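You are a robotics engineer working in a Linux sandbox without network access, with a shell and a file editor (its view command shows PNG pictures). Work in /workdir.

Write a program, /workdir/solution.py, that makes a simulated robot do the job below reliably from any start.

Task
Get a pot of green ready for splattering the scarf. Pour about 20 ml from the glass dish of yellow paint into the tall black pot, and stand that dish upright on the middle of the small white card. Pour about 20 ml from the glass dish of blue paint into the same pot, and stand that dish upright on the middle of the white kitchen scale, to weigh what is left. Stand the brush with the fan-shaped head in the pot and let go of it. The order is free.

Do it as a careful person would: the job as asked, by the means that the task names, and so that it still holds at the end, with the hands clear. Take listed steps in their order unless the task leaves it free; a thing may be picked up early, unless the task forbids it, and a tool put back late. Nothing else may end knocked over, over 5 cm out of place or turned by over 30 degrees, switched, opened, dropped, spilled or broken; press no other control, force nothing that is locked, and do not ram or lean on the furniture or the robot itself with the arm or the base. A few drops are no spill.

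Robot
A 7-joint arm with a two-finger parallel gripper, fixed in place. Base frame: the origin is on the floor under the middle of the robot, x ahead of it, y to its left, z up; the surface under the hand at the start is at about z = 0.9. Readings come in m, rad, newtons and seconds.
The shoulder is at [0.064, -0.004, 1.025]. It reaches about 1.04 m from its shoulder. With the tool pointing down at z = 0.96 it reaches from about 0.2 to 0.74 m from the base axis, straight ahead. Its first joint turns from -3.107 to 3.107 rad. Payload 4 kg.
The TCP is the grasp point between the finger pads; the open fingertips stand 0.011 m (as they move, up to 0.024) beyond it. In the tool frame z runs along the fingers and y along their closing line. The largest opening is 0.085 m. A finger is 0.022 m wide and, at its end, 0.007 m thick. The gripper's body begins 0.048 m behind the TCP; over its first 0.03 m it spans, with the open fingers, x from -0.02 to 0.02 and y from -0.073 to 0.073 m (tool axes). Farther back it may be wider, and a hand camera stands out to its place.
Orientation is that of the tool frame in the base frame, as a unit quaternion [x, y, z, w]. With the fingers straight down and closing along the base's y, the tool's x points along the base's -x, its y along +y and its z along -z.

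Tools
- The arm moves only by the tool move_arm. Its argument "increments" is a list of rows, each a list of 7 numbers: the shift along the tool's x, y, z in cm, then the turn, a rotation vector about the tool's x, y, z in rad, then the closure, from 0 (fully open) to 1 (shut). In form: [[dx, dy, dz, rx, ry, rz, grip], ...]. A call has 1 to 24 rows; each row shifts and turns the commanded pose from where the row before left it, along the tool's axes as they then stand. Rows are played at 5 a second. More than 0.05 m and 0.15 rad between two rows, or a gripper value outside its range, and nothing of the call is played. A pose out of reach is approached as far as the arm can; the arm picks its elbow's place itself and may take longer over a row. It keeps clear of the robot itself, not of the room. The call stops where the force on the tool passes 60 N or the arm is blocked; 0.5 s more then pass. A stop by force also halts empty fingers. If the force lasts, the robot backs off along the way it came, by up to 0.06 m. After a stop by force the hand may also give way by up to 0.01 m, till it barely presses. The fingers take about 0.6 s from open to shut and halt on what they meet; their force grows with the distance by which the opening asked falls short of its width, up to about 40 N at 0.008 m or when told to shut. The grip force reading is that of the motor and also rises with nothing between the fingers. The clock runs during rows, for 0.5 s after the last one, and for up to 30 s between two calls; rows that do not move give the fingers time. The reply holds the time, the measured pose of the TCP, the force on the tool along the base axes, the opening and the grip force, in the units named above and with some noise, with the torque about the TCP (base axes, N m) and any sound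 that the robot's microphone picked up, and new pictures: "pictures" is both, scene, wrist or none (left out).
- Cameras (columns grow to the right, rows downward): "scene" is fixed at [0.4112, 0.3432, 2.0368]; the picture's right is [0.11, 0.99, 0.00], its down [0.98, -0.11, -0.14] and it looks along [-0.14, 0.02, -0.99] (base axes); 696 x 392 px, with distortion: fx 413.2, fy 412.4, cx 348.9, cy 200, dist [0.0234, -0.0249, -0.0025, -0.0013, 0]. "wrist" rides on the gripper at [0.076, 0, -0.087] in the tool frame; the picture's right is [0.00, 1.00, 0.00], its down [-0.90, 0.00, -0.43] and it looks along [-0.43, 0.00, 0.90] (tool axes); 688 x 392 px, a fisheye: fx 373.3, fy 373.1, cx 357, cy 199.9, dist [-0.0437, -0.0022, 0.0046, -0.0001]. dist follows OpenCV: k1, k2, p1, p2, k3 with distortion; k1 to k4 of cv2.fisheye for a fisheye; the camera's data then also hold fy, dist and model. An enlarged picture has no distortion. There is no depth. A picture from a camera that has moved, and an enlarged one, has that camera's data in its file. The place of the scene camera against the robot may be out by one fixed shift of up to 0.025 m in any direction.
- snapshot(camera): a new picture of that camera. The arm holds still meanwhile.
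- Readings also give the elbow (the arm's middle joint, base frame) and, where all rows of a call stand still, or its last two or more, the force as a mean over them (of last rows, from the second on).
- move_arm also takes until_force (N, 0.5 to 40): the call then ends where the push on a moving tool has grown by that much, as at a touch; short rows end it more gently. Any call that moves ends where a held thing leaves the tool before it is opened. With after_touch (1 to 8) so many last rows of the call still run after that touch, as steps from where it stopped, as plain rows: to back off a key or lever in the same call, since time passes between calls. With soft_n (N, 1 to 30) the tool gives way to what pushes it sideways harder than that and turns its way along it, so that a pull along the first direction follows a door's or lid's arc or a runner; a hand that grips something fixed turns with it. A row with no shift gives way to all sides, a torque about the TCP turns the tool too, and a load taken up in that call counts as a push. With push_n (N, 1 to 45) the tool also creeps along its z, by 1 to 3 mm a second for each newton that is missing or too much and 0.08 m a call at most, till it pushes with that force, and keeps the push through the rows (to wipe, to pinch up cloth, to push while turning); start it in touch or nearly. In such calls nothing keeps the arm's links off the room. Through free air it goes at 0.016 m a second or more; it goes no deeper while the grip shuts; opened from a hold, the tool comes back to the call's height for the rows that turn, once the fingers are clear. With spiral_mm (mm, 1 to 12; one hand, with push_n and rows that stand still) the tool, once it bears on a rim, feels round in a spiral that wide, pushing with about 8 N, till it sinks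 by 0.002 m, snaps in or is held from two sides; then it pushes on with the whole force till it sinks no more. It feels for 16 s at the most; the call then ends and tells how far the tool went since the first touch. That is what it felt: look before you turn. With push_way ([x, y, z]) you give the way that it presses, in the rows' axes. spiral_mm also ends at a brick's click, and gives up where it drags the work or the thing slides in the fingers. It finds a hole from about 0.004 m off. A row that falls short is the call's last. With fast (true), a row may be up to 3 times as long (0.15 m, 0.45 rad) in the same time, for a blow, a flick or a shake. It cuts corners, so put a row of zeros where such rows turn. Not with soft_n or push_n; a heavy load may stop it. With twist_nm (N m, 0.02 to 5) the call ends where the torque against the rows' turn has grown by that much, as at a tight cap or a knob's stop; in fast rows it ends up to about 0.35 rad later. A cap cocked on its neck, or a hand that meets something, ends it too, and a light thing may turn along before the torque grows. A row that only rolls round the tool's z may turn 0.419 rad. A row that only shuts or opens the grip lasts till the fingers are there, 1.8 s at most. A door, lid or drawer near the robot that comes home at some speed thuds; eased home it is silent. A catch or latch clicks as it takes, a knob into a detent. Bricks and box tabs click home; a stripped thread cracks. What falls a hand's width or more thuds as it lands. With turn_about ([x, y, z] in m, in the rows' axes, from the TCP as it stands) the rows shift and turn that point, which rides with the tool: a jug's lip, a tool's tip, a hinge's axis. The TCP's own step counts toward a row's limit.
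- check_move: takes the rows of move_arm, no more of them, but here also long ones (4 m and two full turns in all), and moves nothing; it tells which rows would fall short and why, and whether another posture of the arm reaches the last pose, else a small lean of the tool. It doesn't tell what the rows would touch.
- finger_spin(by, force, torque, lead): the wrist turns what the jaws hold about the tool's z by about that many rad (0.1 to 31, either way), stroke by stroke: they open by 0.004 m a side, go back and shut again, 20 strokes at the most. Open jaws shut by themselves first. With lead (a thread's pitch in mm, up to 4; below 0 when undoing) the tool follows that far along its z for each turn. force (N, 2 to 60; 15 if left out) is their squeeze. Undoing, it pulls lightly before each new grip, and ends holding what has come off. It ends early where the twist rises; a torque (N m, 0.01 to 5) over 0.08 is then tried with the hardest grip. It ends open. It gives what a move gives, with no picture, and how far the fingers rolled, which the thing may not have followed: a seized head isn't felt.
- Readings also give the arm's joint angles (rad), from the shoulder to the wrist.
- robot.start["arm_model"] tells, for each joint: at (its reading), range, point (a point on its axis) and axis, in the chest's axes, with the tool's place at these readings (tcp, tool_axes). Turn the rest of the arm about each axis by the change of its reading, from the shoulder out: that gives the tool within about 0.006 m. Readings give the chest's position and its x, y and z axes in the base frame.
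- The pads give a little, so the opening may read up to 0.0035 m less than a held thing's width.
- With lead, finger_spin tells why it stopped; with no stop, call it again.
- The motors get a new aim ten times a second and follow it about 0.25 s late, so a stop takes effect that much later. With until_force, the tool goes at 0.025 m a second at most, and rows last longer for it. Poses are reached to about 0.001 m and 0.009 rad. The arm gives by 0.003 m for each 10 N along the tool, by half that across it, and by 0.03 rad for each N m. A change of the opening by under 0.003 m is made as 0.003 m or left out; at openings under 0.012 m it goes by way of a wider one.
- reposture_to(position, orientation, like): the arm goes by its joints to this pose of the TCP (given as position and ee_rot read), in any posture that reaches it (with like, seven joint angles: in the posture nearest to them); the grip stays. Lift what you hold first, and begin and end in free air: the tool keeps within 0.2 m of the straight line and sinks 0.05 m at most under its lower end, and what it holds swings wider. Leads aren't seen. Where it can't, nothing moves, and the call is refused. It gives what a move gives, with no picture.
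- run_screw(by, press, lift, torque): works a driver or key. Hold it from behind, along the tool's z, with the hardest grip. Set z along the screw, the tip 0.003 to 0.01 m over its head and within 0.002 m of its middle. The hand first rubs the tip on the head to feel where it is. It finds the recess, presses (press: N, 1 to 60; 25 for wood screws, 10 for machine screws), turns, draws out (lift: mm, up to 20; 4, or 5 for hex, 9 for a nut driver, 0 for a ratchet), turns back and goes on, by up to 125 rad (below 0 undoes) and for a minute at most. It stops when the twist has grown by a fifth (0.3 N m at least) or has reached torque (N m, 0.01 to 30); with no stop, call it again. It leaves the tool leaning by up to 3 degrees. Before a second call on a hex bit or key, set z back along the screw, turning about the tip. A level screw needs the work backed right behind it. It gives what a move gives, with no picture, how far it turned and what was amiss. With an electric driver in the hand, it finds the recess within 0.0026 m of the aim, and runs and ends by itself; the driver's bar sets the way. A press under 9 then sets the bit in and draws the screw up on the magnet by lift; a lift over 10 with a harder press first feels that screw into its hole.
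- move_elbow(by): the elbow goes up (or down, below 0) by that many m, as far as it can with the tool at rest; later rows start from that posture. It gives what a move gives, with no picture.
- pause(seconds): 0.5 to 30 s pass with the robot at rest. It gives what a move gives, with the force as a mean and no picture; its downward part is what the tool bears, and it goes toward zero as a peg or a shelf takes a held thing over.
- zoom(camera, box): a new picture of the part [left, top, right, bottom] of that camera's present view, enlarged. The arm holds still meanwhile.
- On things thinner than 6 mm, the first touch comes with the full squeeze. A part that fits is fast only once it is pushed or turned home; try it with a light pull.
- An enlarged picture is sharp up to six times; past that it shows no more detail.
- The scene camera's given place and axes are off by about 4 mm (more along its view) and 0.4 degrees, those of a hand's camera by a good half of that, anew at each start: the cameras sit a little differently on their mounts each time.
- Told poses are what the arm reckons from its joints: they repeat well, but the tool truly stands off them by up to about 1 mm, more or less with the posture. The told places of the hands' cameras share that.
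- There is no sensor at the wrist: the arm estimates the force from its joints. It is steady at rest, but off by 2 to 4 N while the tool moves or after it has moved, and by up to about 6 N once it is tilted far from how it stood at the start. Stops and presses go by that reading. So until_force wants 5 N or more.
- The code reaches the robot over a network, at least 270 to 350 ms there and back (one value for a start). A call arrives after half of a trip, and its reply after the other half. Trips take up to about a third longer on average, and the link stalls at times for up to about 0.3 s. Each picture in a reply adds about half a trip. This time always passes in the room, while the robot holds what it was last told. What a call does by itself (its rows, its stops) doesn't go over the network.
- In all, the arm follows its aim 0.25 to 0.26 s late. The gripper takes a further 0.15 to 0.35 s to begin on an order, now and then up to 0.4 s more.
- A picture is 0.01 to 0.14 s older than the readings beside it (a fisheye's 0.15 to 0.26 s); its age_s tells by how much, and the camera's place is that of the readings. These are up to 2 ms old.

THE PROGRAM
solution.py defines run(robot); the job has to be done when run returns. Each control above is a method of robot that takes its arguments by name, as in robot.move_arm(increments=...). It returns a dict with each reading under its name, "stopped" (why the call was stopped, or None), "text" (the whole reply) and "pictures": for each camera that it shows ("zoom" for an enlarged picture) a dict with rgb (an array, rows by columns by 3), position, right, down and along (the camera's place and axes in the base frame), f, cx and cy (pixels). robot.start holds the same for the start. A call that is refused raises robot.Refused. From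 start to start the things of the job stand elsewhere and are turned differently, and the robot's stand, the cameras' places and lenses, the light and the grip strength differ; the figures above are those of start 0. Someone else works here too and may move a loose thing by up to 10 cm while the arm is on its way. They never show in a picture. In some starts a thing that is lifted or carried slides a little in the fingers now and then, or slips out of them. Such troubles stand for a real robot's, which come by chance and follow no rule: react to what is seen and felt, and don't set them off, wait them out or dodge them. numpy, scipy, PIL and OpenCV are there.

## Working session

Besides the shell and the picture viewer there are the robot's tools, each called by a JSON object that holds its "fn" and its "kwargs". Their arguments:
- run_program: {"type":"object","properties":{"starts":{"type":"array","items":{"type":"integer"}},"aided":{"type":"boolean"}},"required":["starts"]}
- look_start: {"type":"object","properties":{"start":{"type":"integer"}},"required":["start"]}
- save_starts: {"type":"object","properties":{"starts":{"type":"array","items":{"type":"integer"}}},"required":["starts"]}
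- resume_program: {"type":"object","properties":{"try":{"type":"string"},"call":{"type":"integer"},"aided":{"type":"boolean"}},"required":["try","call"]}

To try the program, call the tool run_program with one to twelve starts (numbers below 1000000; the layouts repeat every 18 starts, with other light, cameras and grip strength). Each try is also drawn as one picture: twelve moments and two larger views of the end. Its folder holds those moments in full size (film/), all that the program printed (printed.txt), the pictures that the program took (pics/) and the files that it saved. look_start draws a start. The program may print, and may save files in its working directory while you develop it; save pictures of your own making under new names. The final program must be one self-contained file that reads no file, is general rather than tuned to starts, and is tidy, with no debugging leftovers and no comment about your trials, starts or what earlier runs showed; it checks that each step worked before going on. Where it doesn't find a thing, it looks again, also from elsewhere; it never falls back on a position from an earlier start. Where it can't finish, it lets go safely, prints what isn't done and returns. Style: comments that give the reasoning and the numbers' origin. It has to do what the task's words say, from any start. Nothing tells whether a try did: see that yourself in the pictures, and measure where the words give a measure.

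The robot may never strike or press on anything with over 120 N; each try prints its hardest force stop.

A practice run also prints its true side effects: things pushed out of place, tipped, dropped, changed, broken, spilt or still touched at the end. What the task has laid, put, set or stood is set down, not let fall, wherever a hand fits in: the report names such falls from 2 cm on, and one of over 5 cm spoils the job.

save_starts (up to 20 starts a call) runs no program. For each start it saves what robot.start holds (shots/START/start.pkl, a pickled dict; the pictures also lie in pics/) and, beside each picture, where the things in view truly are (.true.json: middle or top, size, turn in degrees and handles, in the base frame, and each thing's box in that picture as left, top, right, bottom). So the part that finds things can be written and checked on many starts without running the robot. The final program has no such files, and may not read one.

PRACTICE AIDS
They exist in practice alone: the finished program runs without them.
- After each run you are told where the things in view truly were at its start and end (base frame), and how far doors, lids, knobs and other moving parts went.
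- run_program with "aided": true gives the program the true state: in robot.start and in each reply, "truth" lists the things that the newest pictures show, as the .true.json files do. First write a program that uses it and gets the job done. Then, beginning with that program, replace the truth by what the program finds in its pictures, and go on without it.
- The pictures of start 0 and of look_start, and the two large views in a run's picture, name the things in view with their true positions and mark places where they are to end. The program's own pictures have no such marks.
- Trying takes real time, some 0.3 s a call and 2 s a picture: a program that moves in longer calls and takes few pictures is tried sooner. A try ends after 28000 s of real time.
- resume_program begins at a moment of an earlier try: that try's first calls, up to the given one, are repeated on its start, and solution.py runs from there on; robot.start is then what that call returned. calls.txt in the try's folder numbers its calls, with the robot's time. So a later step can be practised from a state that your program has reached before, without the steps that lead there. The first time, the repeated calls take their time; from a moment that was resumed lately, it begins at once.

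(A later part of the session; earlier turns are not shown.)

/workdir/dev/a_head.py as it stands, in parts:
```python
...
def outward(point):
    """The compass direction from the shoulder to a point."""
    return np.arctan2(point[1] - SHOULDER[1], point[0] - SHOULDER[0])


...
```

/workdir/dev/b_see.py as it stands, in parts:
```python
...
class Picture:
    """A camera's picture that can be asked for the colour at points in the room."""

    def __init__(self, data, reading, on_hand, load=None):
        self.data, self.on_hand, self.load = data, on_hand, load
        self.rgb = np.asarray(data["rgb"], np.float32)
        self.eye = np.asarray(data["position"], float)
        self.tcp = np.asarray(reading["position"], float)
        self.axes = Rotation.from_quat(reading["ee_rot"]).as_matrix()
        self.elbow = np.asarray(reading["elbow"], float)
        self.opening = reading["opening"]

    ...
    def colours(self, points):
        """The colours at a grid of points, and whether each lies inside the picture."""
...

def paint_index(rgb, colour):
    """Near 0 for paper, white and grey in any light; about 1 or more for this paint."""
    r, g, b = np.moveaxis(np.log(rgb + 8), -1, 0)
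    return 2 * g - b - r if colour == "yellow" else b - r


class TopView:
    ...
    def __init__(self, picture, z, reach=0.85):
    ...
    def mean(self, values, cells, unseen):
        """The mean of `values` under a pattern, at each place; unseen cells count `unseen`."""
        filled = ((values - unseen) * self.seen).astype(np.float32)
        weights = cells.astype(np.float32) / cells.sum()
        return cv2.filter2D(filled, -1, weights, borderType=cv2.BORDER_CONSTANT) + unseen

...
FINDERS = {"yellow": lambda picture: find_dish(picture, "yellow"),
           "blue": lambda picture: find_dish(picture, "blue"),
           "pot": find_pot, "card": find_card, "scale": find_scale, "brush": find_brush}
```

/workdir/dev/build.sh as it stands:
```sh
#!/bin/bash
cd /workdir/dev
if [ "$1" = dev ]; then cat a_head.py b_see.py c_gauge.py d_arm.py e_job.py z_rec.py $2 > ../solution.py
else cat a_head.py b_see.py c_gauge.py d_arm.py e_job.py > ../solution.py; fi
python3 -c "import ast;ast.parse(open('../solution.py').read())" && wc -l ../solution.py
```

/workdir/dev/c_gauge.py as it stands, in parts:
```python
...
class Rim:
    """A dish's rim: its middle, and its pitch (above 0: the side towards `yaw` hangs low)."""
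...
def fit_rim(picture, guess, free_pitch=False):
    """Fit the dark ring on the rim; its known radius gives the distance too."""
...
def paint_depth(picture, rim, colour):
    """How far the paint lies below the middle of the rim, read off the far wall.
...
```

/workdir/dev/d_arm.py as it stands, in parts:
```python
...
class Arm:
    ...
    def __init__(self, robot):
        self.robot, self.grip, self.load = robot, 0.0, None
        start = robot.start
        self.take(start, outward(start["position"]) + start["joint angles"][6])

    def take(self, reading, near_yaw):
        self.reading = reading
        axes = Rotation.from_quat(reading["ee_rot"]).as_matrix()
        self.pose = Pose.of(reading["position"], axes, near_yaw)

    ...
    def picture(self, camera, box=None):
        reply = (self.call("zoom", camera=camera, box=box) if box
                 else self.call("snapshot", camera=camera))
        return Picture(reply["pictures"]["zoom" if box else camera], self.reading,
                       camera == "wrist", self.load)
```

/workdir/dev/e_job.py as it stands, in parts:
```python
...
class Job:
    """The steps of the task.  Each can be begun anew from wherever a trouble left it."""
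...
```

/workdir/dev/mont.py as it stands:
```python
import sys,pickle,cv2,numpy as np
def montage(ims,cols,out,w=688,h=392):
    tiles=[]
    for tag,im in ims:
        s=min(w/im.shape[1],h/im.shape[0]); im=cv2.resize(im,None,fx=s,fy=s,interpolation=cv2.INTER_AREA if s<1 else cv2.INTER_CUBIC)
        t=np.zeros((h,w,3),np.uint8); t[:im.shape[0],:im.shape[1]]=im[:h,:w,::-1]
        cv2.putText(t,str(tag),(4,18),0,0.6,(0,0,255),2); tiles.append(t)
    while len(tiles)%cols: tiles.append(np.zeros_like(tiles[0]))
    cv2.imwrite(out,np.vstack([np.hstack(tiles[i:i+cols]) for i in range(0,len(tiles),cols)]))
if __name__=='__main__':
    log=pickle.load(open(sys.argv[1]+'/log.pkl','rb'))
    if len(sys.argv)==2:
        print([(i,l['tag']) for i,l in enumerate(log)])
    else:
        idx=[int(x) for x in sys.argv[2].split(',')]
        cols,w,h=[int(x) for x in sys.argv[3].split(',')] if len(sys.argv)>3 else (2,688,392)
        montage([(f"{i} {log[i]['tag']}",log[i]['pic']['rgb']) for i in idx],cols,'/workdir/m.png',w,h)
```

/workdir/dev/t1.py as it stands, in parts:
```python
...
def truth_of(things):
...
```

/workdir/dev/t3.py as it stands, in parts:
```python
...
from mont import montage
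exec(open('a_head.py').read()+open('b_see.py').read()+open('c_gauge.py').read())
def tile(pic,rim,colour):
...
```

View /workdir/runs/006_start0/film.png

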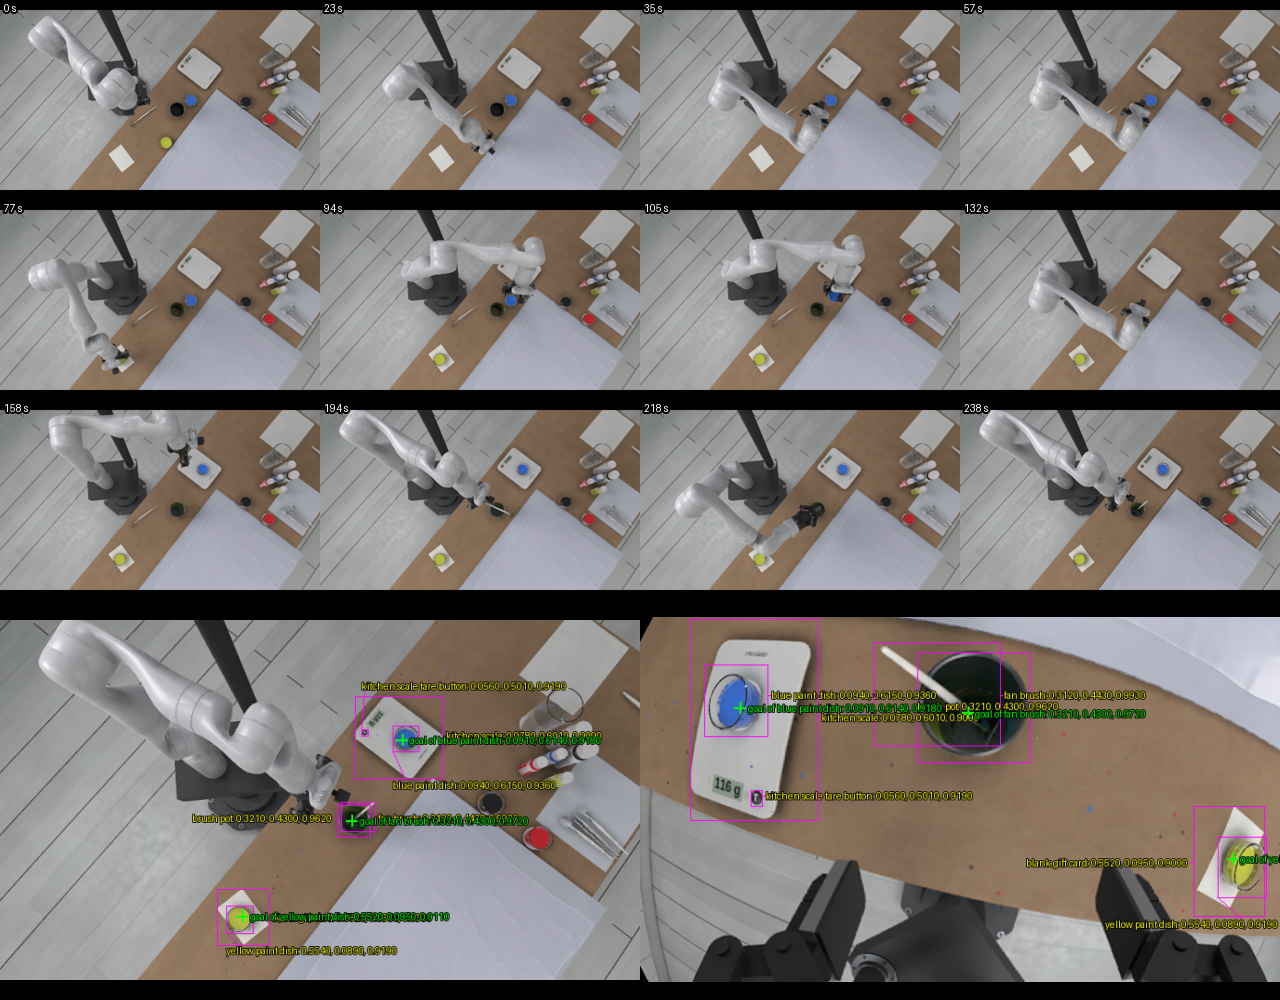

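```bash
cd /workdir/dev; cat > an.py <<'E'
import sys,pickle,glob,numpy as np,cv2
from scipy.spatial.transform import Rotation
from mont import montage
def load(r):
    d=sorted(glob.glob(f'/workdir/runs/{r}*'))[-1]
    return pickle.load(open(d+'/log.pkl','rb'))
SH={'yellow paint dish':'Y','blue paint dish':'B','brush pot':'P','blank gift card':'C','kitchen scale pan':'S','fan brush':'F'}
if __name__=='__main__':
    log=load(sys.argv[1]); mode=sys.argv[2]
    if mode=='calls':
        lo,hi=(int(sys.argv[3]),int(sys.argv[4])) if len(sys.argv)>3 else (0,9999)
        prev={}
        for i,e in enumerate(log):
            r=e['rep']; s='%3d %-9s'%(i,e['name'][:9])
            if 'position' in r:
                R=Rotation.from_quat(r['ee_rot']).as_matrix()
                s+=' t%5.1f %s y%4.0f l%5.1f op%.4f g%4.1f Fz%4.1f'%(r['clock'],np.array(r['position']),np.degrees(np.arctan2(R[0,1],-R[1,1])),np.degrees(np.arctan2(R[2,0],-R[2,2])),r['opening'],r['gripper_force'],r['ft_force'][2])
            s+=' '+'>'.join(x.split(':')[0] for x in e['at'].split('>')[1:])
            if r.get('stopped'): s+=' STOP '+r['stopped'][:40]
            if e['name']=='check_move' and 'short' in r['text']: s+=' '+r['text'][:90]
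            for t in r.get('truth') or []:
                if t['name'] in SH:
                    v=(tuple(t.get('centre',t.get('top'))),t.get('tilt'))
                    if prev.get(t['name'])!=v and t['name'] in prev: s+=' %s%s/%s'%(SH[t['name']],list(v[0]),v[1])
                    prev[t['name']]=v
            if lo<=i<=hi: print(s)
    else:
        idx=[i for i,e in enumerate(log) if e['rep'].get('pictures')] if sys.argv[3]=='all' else [int(x) for x in sys.argv[3].split(',')]
        cols,w,h=[int(x) for x in sys.argv[4].split(',')] if len(sys.argv)>4 else (5,344,196)
        montage([('%d %s'%(i,log[i]['at'].split('>')[-2].split(':')[0] if '>' in log[i]['at'] else ''),list(log[i]['rep']['pictures'].values())[-1]['rgb']) for i in idx],cols,'/workdir/m.png',w,h)
E
python3 an.py 006 calls; python3 an.py 006 pics all 6,300,200
```

```text
  0 start     t  0.0 [0.2984 0.2288 1.2361] y-180 l -0.1 op0.0851 g 0.0 Fz 0.0 
  1 reposture t 10.8 [0.4053 0.2927 1.1701] y  41 l 20.0 op0.0851 g 0.1 Fz 1.2 unwind
  2 move_arm  t 12.2 [0.4066 0.2928 1.1698] y  41 l 20.0 op0.0851 g 0.0 Fz 1.2 pick_dish>locate>move
  3 snapshot  pick_dish>locate>picture
  4 check_mov pick_dish>dish_pose>roomiest>can_follow
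  5 move_arm  t 14.9 [0.4933 0.3504 1.09  ] y  39 l 19.9 op0.0851 g 0.0 Fz 2.2 pick_dish>move
  6 snapshot  pick_dish>confirm>picture
  7 move_arm  t 17.6 [0.4932 0.3507 0.9631] y  39 l 20.0 op0.0851 g 0.0 Fz 2.4 pick_dish>move
  8 move_arm  t 20.6 [0.4928 0.3506 0.9306] y  39 l 20.0 op0.0851 g 0.0 Fz 0.4 pick_dish>feel
  9 zoom      pick_dish>_g>gauge>picture
 10 move_arm  t 23.4 [0.4928 0.3507 0.931 ] y  39 l 20.1 op0.0669 g39.9 Fz 2.3 pick_dish>fingers Y[0.495, 0.352, 0.918]/0
 11 move_arm  t 26.0 [0.4935 0.3511 1.0898] y  39 l 20.1 op0.0669 g39.2 Fz 0.4 pick_dish>move Y[0.496, 0.353, 1.077]/0
 12 zoom      pour>_g>gauge>picture
 13 move_arm  t 29.3 [0.2744 0.3497 1.1702] y  59 l 19.8 op0.0669 g39.6 Fz-0.2 pour>locate>move Y[0.276, 0.352, 1.157]/0
 14 snapshot  pour>locate>picture
 15 check_mov pour>can_follow
 16 move_arm  t 34.8 [0.3489 0.4132 1.0703] y 148 l 21.4 op0.0669 g40.2 Fz-0.5 pour>move Y[0.346, 0.415, 1.058]/1
 17 zoom      pour>_g>gauge>picture
 18 snapshot  pour>confirm>picture
 19 move_arm  t 37.2 [0.3456 0.4175 1.0702] y 149 l 20.9 op0.0669 g39.9 Fz-0.6 pour>move Y[0.343, 0.419, 1.057]/1
 20 move_arm  t 40.6 [0.3451 0.4174 1.0832] y 149 l  0.8 op0.0669 g39.4 Fz-0.3 pour>move Y[0.346, 0.417, 1.07]/19
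 21 move_arm  t 44.0 [0.3417 0.4203 1.0937] y 149 l-19.4 op0.0669 g39.5 Fz-1.0 pour>move Y[0.346, 0.417, 1.082]/39
 22 pause     t 49.8 [0.3417 0.4202 1.094 ] y 149 l-19.2 op0.0669 g40.1 Fz-0.7 pour>wait
 23 move_arm  t 53.4 [0.346  0.4178 1.0704] y 149 l 20.6 op0.0669 g39.2 Fz 0.7 pour>move Y[0.343, 0.419, 1.057]/1
 24 pause     t 57.1 [0.346  0.4178 1.0701] y 149 l 20.6 op0.0669 g39.3 Fz 0.8 pour>wait
 25 zoom      pour>_g>gauge>picture
 26 move_arm  t 61.5 [0.4315 0.246  1.1197] y  80 l 20.4 op0.0669 g39.3 Fz 1.3 stand_dish>middle_of>locate>move Y[0.432, 0.249, 1.107]/1
 27 move_arm  t 65.3 [0.4371 0.0764 1.1695] y  11 l 19.9 op0.0669 g39.5 Fz-0.3 stand_dish>middle_of>locate>move Y[0.44, 0.077, 1.157]/0
 28 snapshot  stand_dish>middle_of>locate>picture
 29 zoom      stand_dish>_g>gauge>picture
 30 check_mov stand_dish>dish_pose>roomiest>can_follow
 31 move_arm  t 69.2 [0.5512 0.0898 1.0903] y  10 l 21.3 op0.0669 g39.4 Fz 0.0 stand_dish>move Y[0.554, 0.09, 1.077]/2
 32 move_arm  t 71.6 [0.551  0.0892 0.9439] y  10 l 21.3 op0.0669 g39.4 Fz 1.7 stand_dish>set_down>move Y[0.554, 0.09, 0.931]/2
 33 move_arm  t 74.9 [0.552  0.089  0.9315] y  10 l 20.9 op0.0669 g39.1 Fz 2.6 stand_dish>set_down>feel STOP stopped in row 12: the force on the tool Y[0.555, 0.089, 0.919]/0
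 34 move_arm  t 76.7 [0.5508 0.089  0.9314] y  10 l 21.1 op0.0669 g39.1 Fz 2.3 stand_dish>set_down>feel STOP stopped in row 5: the force on the tool  Y[0.553, 0.089, 0.919]/0
 35 move_arm  t 78.5 [0.551  0.089  0.9315] y  10 l 21.1 op0.0851 g 0.0 Fz 1.9 stand_dish>set_down>fingers Y[0.554, 0.089, 0.919]/0
 36 zoom      stand_dish>_g>gauge>picture
 37 move_arm  t 81.0 [0.5507 0.0887 1.0903] y  10 l 21.3 op0.0851 g 0.1 Fz 1.4 stand_dish>move
 38 move_arm  t 82.8 [0.4383 0.0686 1.1701] y  10 l 20.2 op0.0851 g 0.0 Fz 0.6 middle_of>locate>move
 39 snapshot  middle_of>locate>picture
 40 snapshot  picture
 41 move_arm  t 88.7 [0.2289 0.4218 1.1697] y  68 l 19.8 op0.0851 g 0.0 Fz 2.0 pick_dish>locate>move
 42 snapshot  pick_dish>locate>picture
 43 check_mov pick_dish>dish_pose>roomiest>can_follow
 44 move_arm  t 94.2 [0.2693 0.5233 1.0896] y -11 l 19.6 op0.0851 g 0.0 Fz 0.3 pick_dish>move
 45 snapshot  pick_dish>confirm>picture
 46 move_arm  t 96.9 [0.2627 0.5223 0.9637] y -11 l 20.1 op0.0851 g 0.0 Fz 3.3 pick_dish>move
 47 move_arm  t 99.9 [0.2624 0.5221 0.9297] y -11 l 20.1 op0.0851 g 0.1 Fz 2.3 pick_dish>feel
 48 zoom      pick_dish>_g>gauge>picture
 49 move_arm  t102.8 [0.2623 0.5223 0.9304] y -11 l 20.1 op0.0675 g39.9 Fz 4.4 pick_dish>fingers B[0.266, 0.521, 0.918]/0
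 50 move_arm  t105.3 [0.2624 0.5219 1.0887] y -12 l 20.0 op0.0675 g39.7 Fz-0.9 pick_dish>move B[0.266, 0.521, 1.076]/0
 51 zoom      pour>_g>gauge>picture B[0.266, 0.521, 1.077]/0
 52 move_arm  t109.6 [0.2789 0.3488 1.1712] y  58 l 19.7 op0.0675 g39.5 Fz-1.1 pour>locate>move B[0.281, 0.352, 1.159]/0
 53 snapshot  pour>locate>picture B[0.28, 0.352, 1.158]/0
 54 check_mov pour>can_follow
 55 move_arm  t115.3 [0.3493 0.4127 1.069 ] y 149 l 21.2 op0.0675 g39.6 Fz 0.7 pour>move B[0.346, 0.415, 1.057]/1
 56 zoom      pour>_g>gauge>picture B[0.346, 0.414, 1.057]/1
 57 snapshot  pour>confirm>picture
 58 move_arm  t117.7 [0.3458 0.4173 1.0708] y 149 l 19.8 op0.0675 g39.6 Fz 0.7 pour>move B[0.343, 0.419, 1.058]/0
 59 move_arm  t123.1 [0.3429 0.4198 1.0919] y 149 l-16.3 op0.0675 g39.1 Fz-0.7 pour>move B[0.346, 0.417, 1.08]/36
 60 pause     t128.9 [0.3429 0.4197 1.0923] y 148 l-16.3 op0.0675 g39.4 Fz-0.5 pour>wait
 61 move_arm  t132.3 [0.3463 0.4171 1.0707] y 149 l 19.4 op0.0675 g39.5 Fz 1.3 pour>move B[0.343, 0.419, 1.058]/1
 62 pause     t136.1 [0.3462 0.4171 1.0705] y 149 l 19.4 op0.0675 g39.4 Fz 1.3 pour>wait
 63 zoom      pour>_g>gauge>picture
 64 move_arm  t140.0 [0.0775 0.4888 1.1698] y  89 l 19.9 op0.0675 g40.2 Fz 0.3 stand_dish>middle_of>locate>move B[0.078, 0.492, 1.157]/0
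 65 snapshot  stand_dish>middle_of>locate>picture B[0.077, 0.492, 1.158]/0
 66 zoom      stand_dish>_g>gauge>picture B[0.077, 0.492, 1.157]/0
 67 check_mov stand_dish>dish_pose>roomiest>can_follow
 68 move_arm  t143.9 [0.0946 0.6113 1.0904] y  87 l 20.4 op0.0675 g39.2 Fz 0.7 stand_dish>move B[0.095, 0.615, 1.078]/0
 69 move_arm  t146.1 [0.094  0.6121 0.9611] y  87 l 20.8 op0.0675 g39.4 Fz 1.0 stand_dish>set_down>move B[0.094, 0.616, 0.949]/1
 70 move_arm  t149.7 [0.0942 0.6123 0.9487] y  87 l 21.1 op0.0675 g38.7 Fz 1.2 stand_dish>set_down>feel STOP stopped in row 13: the force on the tool B[0.094, 0.615, 0.936]/0
 71 move_arm  t151.6 [0.0941 0.6119 0.9488] y  87 l 20.5 op0.0675 g39.1 Fz 1.3 stand_dish>set_down>feel STOP stopped in row 5: the force on the tool 
 72 move_arm  t153.4 [0.094  0.6115 0.9481] y  87 l 20.1 op0.0851 g 0.0 Fz 0.3 stand_dish>set_down>fingers
 73 zoom      stand_dish>_g>gauge>picture
 74 move_arm  t156.1 [0.0931 0.6115 1.0909] y  87 l 20.7 op0.0851 g 0.0 Fz 0.4 stand_dish>move
 75 move_arm  t158.1 [0.079  0.4873 1.1693] y  89 l 20.4 op0.0851 g 0.1 Fz 2.5 middle_of>locate>move
 76 snapshot  middle_of>locate>picture
 77 snapshot  picture
 78 move_arm  t163.5 [0.2364 0.1745 1.171 ] y  45 l 19.6 op0.0851 g 0.0 Fz 1.1 pick_brush>locate>move
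 79 snapshot  pick_brush>locate>picture
 80 check_mov pick_brush>roomiest>can_follow
 81 move_arm  t171.0 [0.3254 0.2419 1.1001] y -59 l 11.8 op0.0851 g 0.0 Fz 1.9 pick_brush>move
 82 snapshot  pick_brush>confirm>picture
 83 move_arm  t173.9 [0.2846 0.3011 1.0903] y -59 l 12.2 op0.0339 g 0.0 Fz 0.6 pick_brush>move
 84 move_arm  t176.3 [0.2837 0.3004 0.94  ] y -59 l 11.9 op0.0339 g 0.1 Fz 2.0 pick_brush>move
 85 move_arm  t179.6 [0.2845 0.3001 0.925 ] y -59 l 11.9 op0.0339 g 0.1 Fz 4.1 pick_brush>feel STOP stopped in row 13: the force on the tool
 86 move_arm  t181.3 [0.2846 0.3002 0.925 ] y -59 l 11.8 op0.0339 g 0.1 Fz 3.9 pick_brush>feel STOP stopped in row 4: the force on the tool 
 87 move_arm  t182.7 [0.2847 0.3    0.9271] y -59 l 11.8 op0.0339 g 0.0 Fz 1.8 pick_brush>move
 88 move_arm  t184.7 [0.2847 0.3    0.9271] y -59 l 11.8 op0.0053 g37.4 Fz 1.9 pick_brush>fingers F[0.32, 0.24, 0.904]/1
 89 move_arm  t187.4 [0.2837 0.301  1.0898] y -59 l 12.1 op0.0053 g36.8 Fz-0.2 pick_brush>move F[0.32, 0.241, 1.067]/0
 90 move_arm  t190.8 [0.2845 0.3247 1.1294] y  -1 l 16.1 op0.0053 g36.7 Fz 0.4 locate>move F[0.356, 0.323, 1.112]/4
 91 move_arm  t194.2 [0.2828 0.3476 1.1707] y  58 l 20.1 op0.0053 g37.7 Fz 1.0 locate>move F[0.322, 0.409, 1.158]/8
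 92 snapshot  locate>picture
 93 check_mov <genexpr>>can_follow
 94 move_arm  t198.5 [0.1751 0.4436 1.1266] y  -1 l 15.9 op0.0053 g37.0 Fz 0.9 move F[0.246, 0.442, 1.108]/4
 95 move_arm  t201.9 [0.228  0.5308 1.0835] y -61 l 11.8 op0.0053 g37.4 Fz 0.1 move F[0.262, 0.469, 1.06]/1
 96 move_arm  t206.1 [0.2973 0.4021 1.2199] y -62 l-66.2 op0.0053 g37.4 Fz 0.7 move F[0.294, 0.409, 1.146]/79
 97 move_arm  t207.4 [0.315  0.443  1.2092] y -62 l-66.2 op0.0053 g37.5 Fz 1.4 move F[0.311, 0.45, 1.135]/79
 98 move_arm  t210.2 [0.323  0.427  1.1181] y -61 l-66.2 op0.0053 g37.8 Fz 1.8 move F[0.319, 0.434, 1.044]/79
 99 move_arm  t213.7 [0.3251 0.4227 1.0875] y -61 l-66.2 op0.0053 g37.1 Fz 1.9 feel F[0.321, 0.429, 1.014]/78
100 move_arm  t216.3 [0.3265 0.421  1.0738] y -61 l-66.6 op0.0053 g37.9 Fz 2.5 feel STOP stopped in row 9: the force on the tool  F[0.323, 0.427, 1.0]/78
101 move_arm  t218.0 [0.3269 0.4209 1.0734] y -61 l-66.3 op0.0053 g37.6 Fz 1.4 feel STOP stopped in row 4: the force on the tool  F[0.324, 0.426, 1.0]/77
102 snapshot  picture
103 move_arm  t220.4 [0.327  0.4208 1.0736] y -61 l-66.3 op0.0591 g 0.0 Fz 1.5 fingers F[0.312, 0.443, 0.993]/64
104 pause     t222.2 [0.327  0.4208 1.0736] y -61 l-66.3 op0.0591 g 0.0 Fz 1.5 wait
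105 move_arm  t224.4 [0.3622 0.3559 1.1062] y -61 l-66.1 op0.0591 g 0.1 Fz 1.4 move
106 move_arm  t225.8 [0.3622 0.3565 1.1702] y -61 l-66.0 op0.0851 g 0.0 Fz 0.8 move
107 move_arm  t227.2 [0.3034 0.3937 1.1697] y -61 l-66.6 op0.0851 g 0.0 Fz 1.2 move
108 move_arm  t231.2 [0.2888 0.3706 1.1704] y  -1 l-23.4 op0.0851 g 0.1 Fz 1.0 move
109 move_arm  t235.3 [0.2774 0.3493 1.17  ] y  58 l 19.8 op0.0851 g 0.0 Fz 1.0 move
110 snapshot  picture
111 snapshot  
112 zoom      
```

View /workdir/m.png

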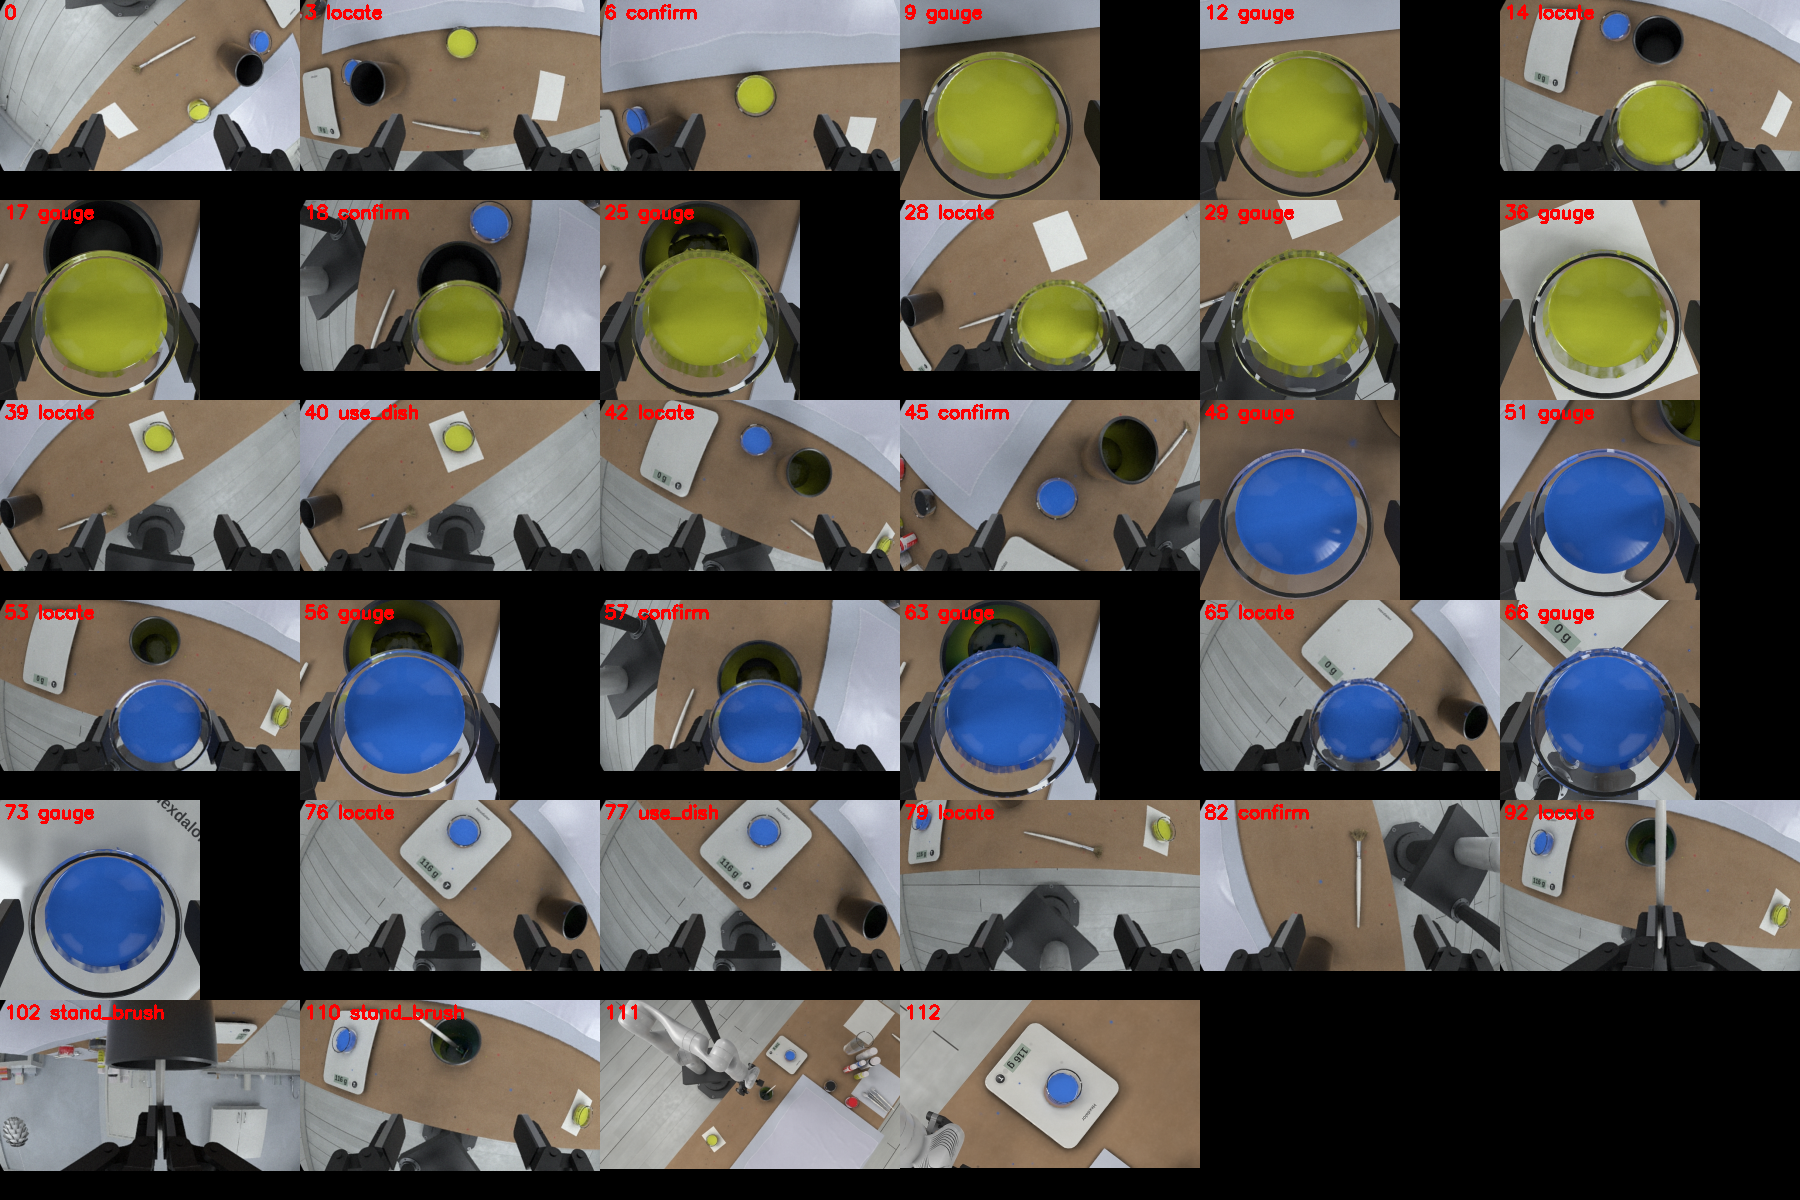

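```bash
cd /workdir/dev; cat > t6.py <<'E'
exec(open('t1.py').read().split("if __name__")[0])
from mont import montage
def side_error(picture):
    y, z = np.meshgrid(np.arange(-0.08, 0.0801, 0.0002), np.arange(-0.03, 0.006, 0.001))
    sides = np.stack([np.full_like(y, 0.011), y, z], axis=-1)
    rgb, _ = picture.colours(picture.tcp + sides @ picture.axes.T)
    edges = np.tanh(ndimage.gaussian_filter1d(np.log(rgb.mean(-1) + 15), 2, axis=1, order=1) * 20)
    shifts = np.arange(-70, 71)
    match = np.array([-np.sum(edges * np.roll(edges[:, ::-1], s, axis=1)) for s in shifts])
    return shifts[match.argmax()] * 0.0001, match.max()/np.sum(edges**2), rgb
ims=[]
for i in range(18):
    s=pickle.load(open(f'../shots/{i}/start.pkl','rb'))
    T=truth_of(json.load(open(f'../shots/{i}/pics/000_scene.true.json'))['things'])
    pic=Picture(s['pictures']['wrist'],s,True)
    d,m,rgb=side_error(pic)
    e=[((f.point-T[k][0])@pic.axes[:,1]*1000) for k in ('pot','brush') for f in [FINDERS[k](pic)] if f]
    print(i,'%.1f %.2f'%(d*1000,m),np.round(e,1))
    ims.append((i,cv2.resize(rgb,(400,90)).astype(np.uint8)))
montage(ims,4,'../m.png',400,90)
import an
for i,e in enumerate(an.load('006')):
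    if e['name']=='snapshot' and e['kw']['camera']=='wrist' and last['opening']>0.08:
        print(i,side_error(Picture(e['rep']['pictures']['wrist'],last,True))[:2])
    if 'elbow' in e['rep']: last=e['rep']
E
python3 t6.py
```

```text
0 2.4 0.56 [8.2 7.8]
1 0.9 0.84 [-1.2]
2 0.1 0.82 [-2.7 -0.3]
3 0.8 0.82 [ 0.3 -2. ]
4 1.5 0.47 [2.5 0.3]
5 1.8 0.75 [5.  3.3]
6 -0.5 0.66 [2.8 2.5]
7 -4.0 0.67 [-3.9 -3.2]
8 1.0 0.49 [0.8]
9 0.9 0.73 [-1.6 -3.3]
10 -0.7 0.80 [-3.1]
11 -0.1 0.84 [3.6]
12 0.2 0.69 [-1.2]
13 -0.3 0.75 [ 1.7 -1.4]
14 -1.1 0.72 [0.2]
15 -0.6 0.48 [ 0.8 -0.4]
16 -2.4 0.63 [1.1]
17 -1.3 0.42 [-2.7]
3 (np.float64(0.0025), np.float32(0.60121834))
6 (np.float64(0.0028), np.float32(0.4986831))
39 (np.float64(0.0029000000000000002), np.float32(0.44274658))
40 (np.float64(0.0029000000000000002), np.float32(0.4376626))
42 (np.float64(0.0023), np.float32(0.49044687))
45 (np.float64(0.0039000000000000003), np.float32(0.52290976))
76 (np.float64(0.0019), np.float32(0.38482243))
77 (np.float64(0.0019), np.float32(0.37099725))
79 (np.float64(0.0025), np.float32(0.48018256))
82 (np.float64(0.0041), np.float32(0.44116643))
110 (np.float64(0.002), np.float32(0.5052923))
```

View /workdir/m.png

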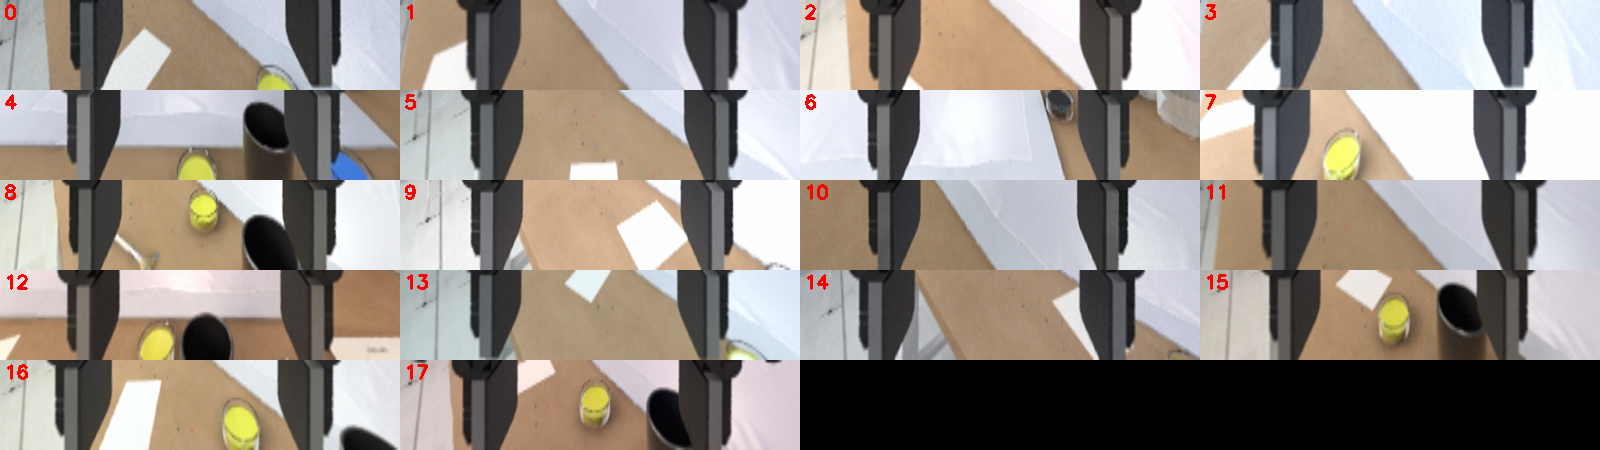

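```bash
cd /workdir/dev; python3 - <<'E'
s=open('b_see.py').read()
s=s.replace('''    def __init__(self, data, reading, on_hand, load=None):
        self.data, self.on_hand, self.load = data, on_hand, load
        self.rgb = np.asarray(data["rgb"], np.float32)
        self.eye = np.asarray(data["position"], float)
        self.tcp = np.asarray(reading["position"], float)
        self.axes = Rotation.from_quat(reading["ee_rot"]).as_matrix()
''','''    def __init__(self, data, reading, on_hand, load=None, side_error=0.0):
        self.data, self.on_hand, self.load = data, on_hand, load
        self.rgb = np.asarray(data["rgb"], np.float32)
        self.tcp = np.asarray(reading["position"], float)
        self.axes = Rotation.from_quat(reading["ee_rot"]).as_matrix()
        self.eye = np.asarray(data["position"], float) - on_hand * side_error * self.axes[:, 1]
''')
s=s.replace('''def paint_index(''','''def side_error(picture):
    """How far along the closing line the hand's camera sees things off their place.

    A dish leaves the open fingers only 8 mm a side, and the camera's mount may
    take half of that.  The fingers truly mirror each other about the TCP.
    """
    step = 0.0002
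    y, z = np.meshgrid(np.arange(-400, 401) * step, np.arange(-0.03, 0.006, 0.001))
    finger_sides = np.stack([np.full_like(y, 0.011), y, z], axis=-1)
    rgb, _ = picture.colours(picture.tcp + finger_sides @ picture.axes.T)
    edges = np.tanh(20 * ndimage.gaussian_filter1d(np.log(rgb.mean(-1) + 15), 2, axis=1, order=1))
    shift = max(range(-60, 61), key=lambda n: -np.sum(edges * np.roll(edges[:, ::-1], n, axis=1)))
    return shift * step / 2


def paint_index(''')
open('b_see.py','w').write(s)
s=open('d_arm.py').read()
s=s.replace('''        self.take(start, outward(start["position"]) + start["joint angles"][6])
''','''        self.take(start, outward(start["position"]) + start["joint angles"][6])
        self.side_error = side_error(Picture(start["pictures"]["wrist"], start, True))
''')
s=s.replace('''camera == "wrist", self.load)''','''camera == "wrist", self.load, self.side_error)''')
open('d_arm.py','w').write(s)
E
cat > t7.py <<'E'
import sys,an
exec(open('t3.py').read().split("if __name__")[0])
ims=[]
for run in sys.argv[1:]:
  log=an.load(run)
  for i,e in enumerate(log):
    if 'elbow' in e['rep']: last=e['rep']
    if e['name']=='zoom' and e['kw']['camera']=='wrist':
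        pic=Picture(e['rep']['pictures']['zoom'],last,True)
        R=pic.axes; yaw=np.arctan2(R[0,1],-R[1,1])
        rim=fit_rim(pic,Rim(pic.tcp+[0,0,0.006],yaw),last['opening']<0.08)
        if rim is None: print(i,'no rim'); continue
        c=pic.rgb[400,344]; name='blue' if c[2]>c[0] else 'yellow'
        d=paint_depth(pic,rim,name)
        ims.append((f"{i} {d and round(d*1000,1)} p{np.degrees(rim.pitch):.1f}",tile(pic,rim,name)))
montage(ims,4,'../m.png',344,154)
E
python3 t7.py 006
```

```text
(no output)
```

View /workdir/m.png

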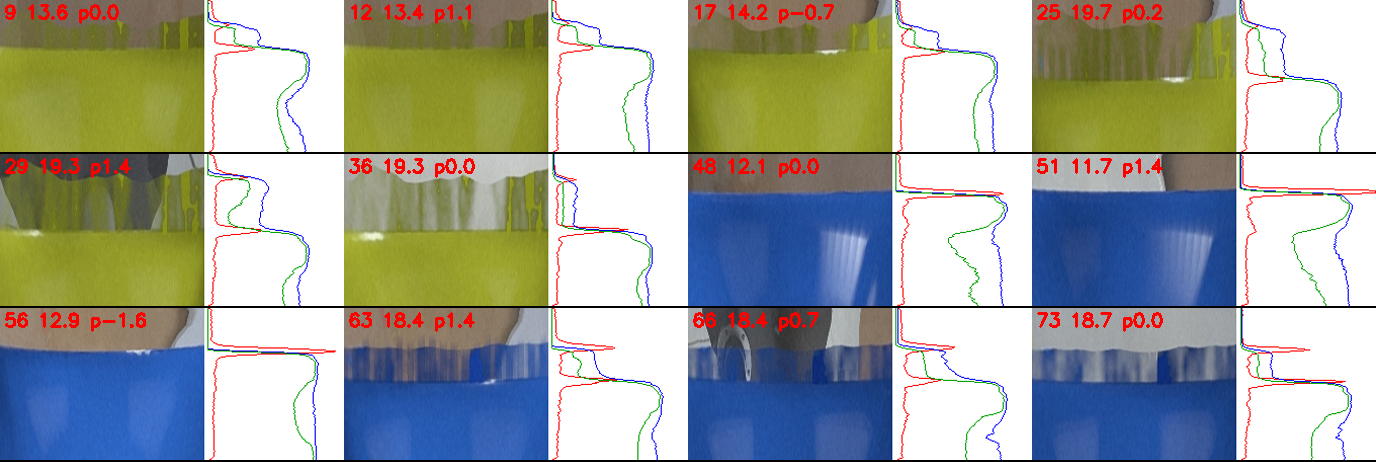

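```bash
cd /workdir/dev; cat > z_swap.py <<'E'
_use = Job.use_dish
Job.use_dish = lambda self, colour, mark: _use(self, colour, 'card' if mark == 'scale' else 'scale')
E
./build.sh dev z_swap.py
```

```text
1050 ../solution.py
```

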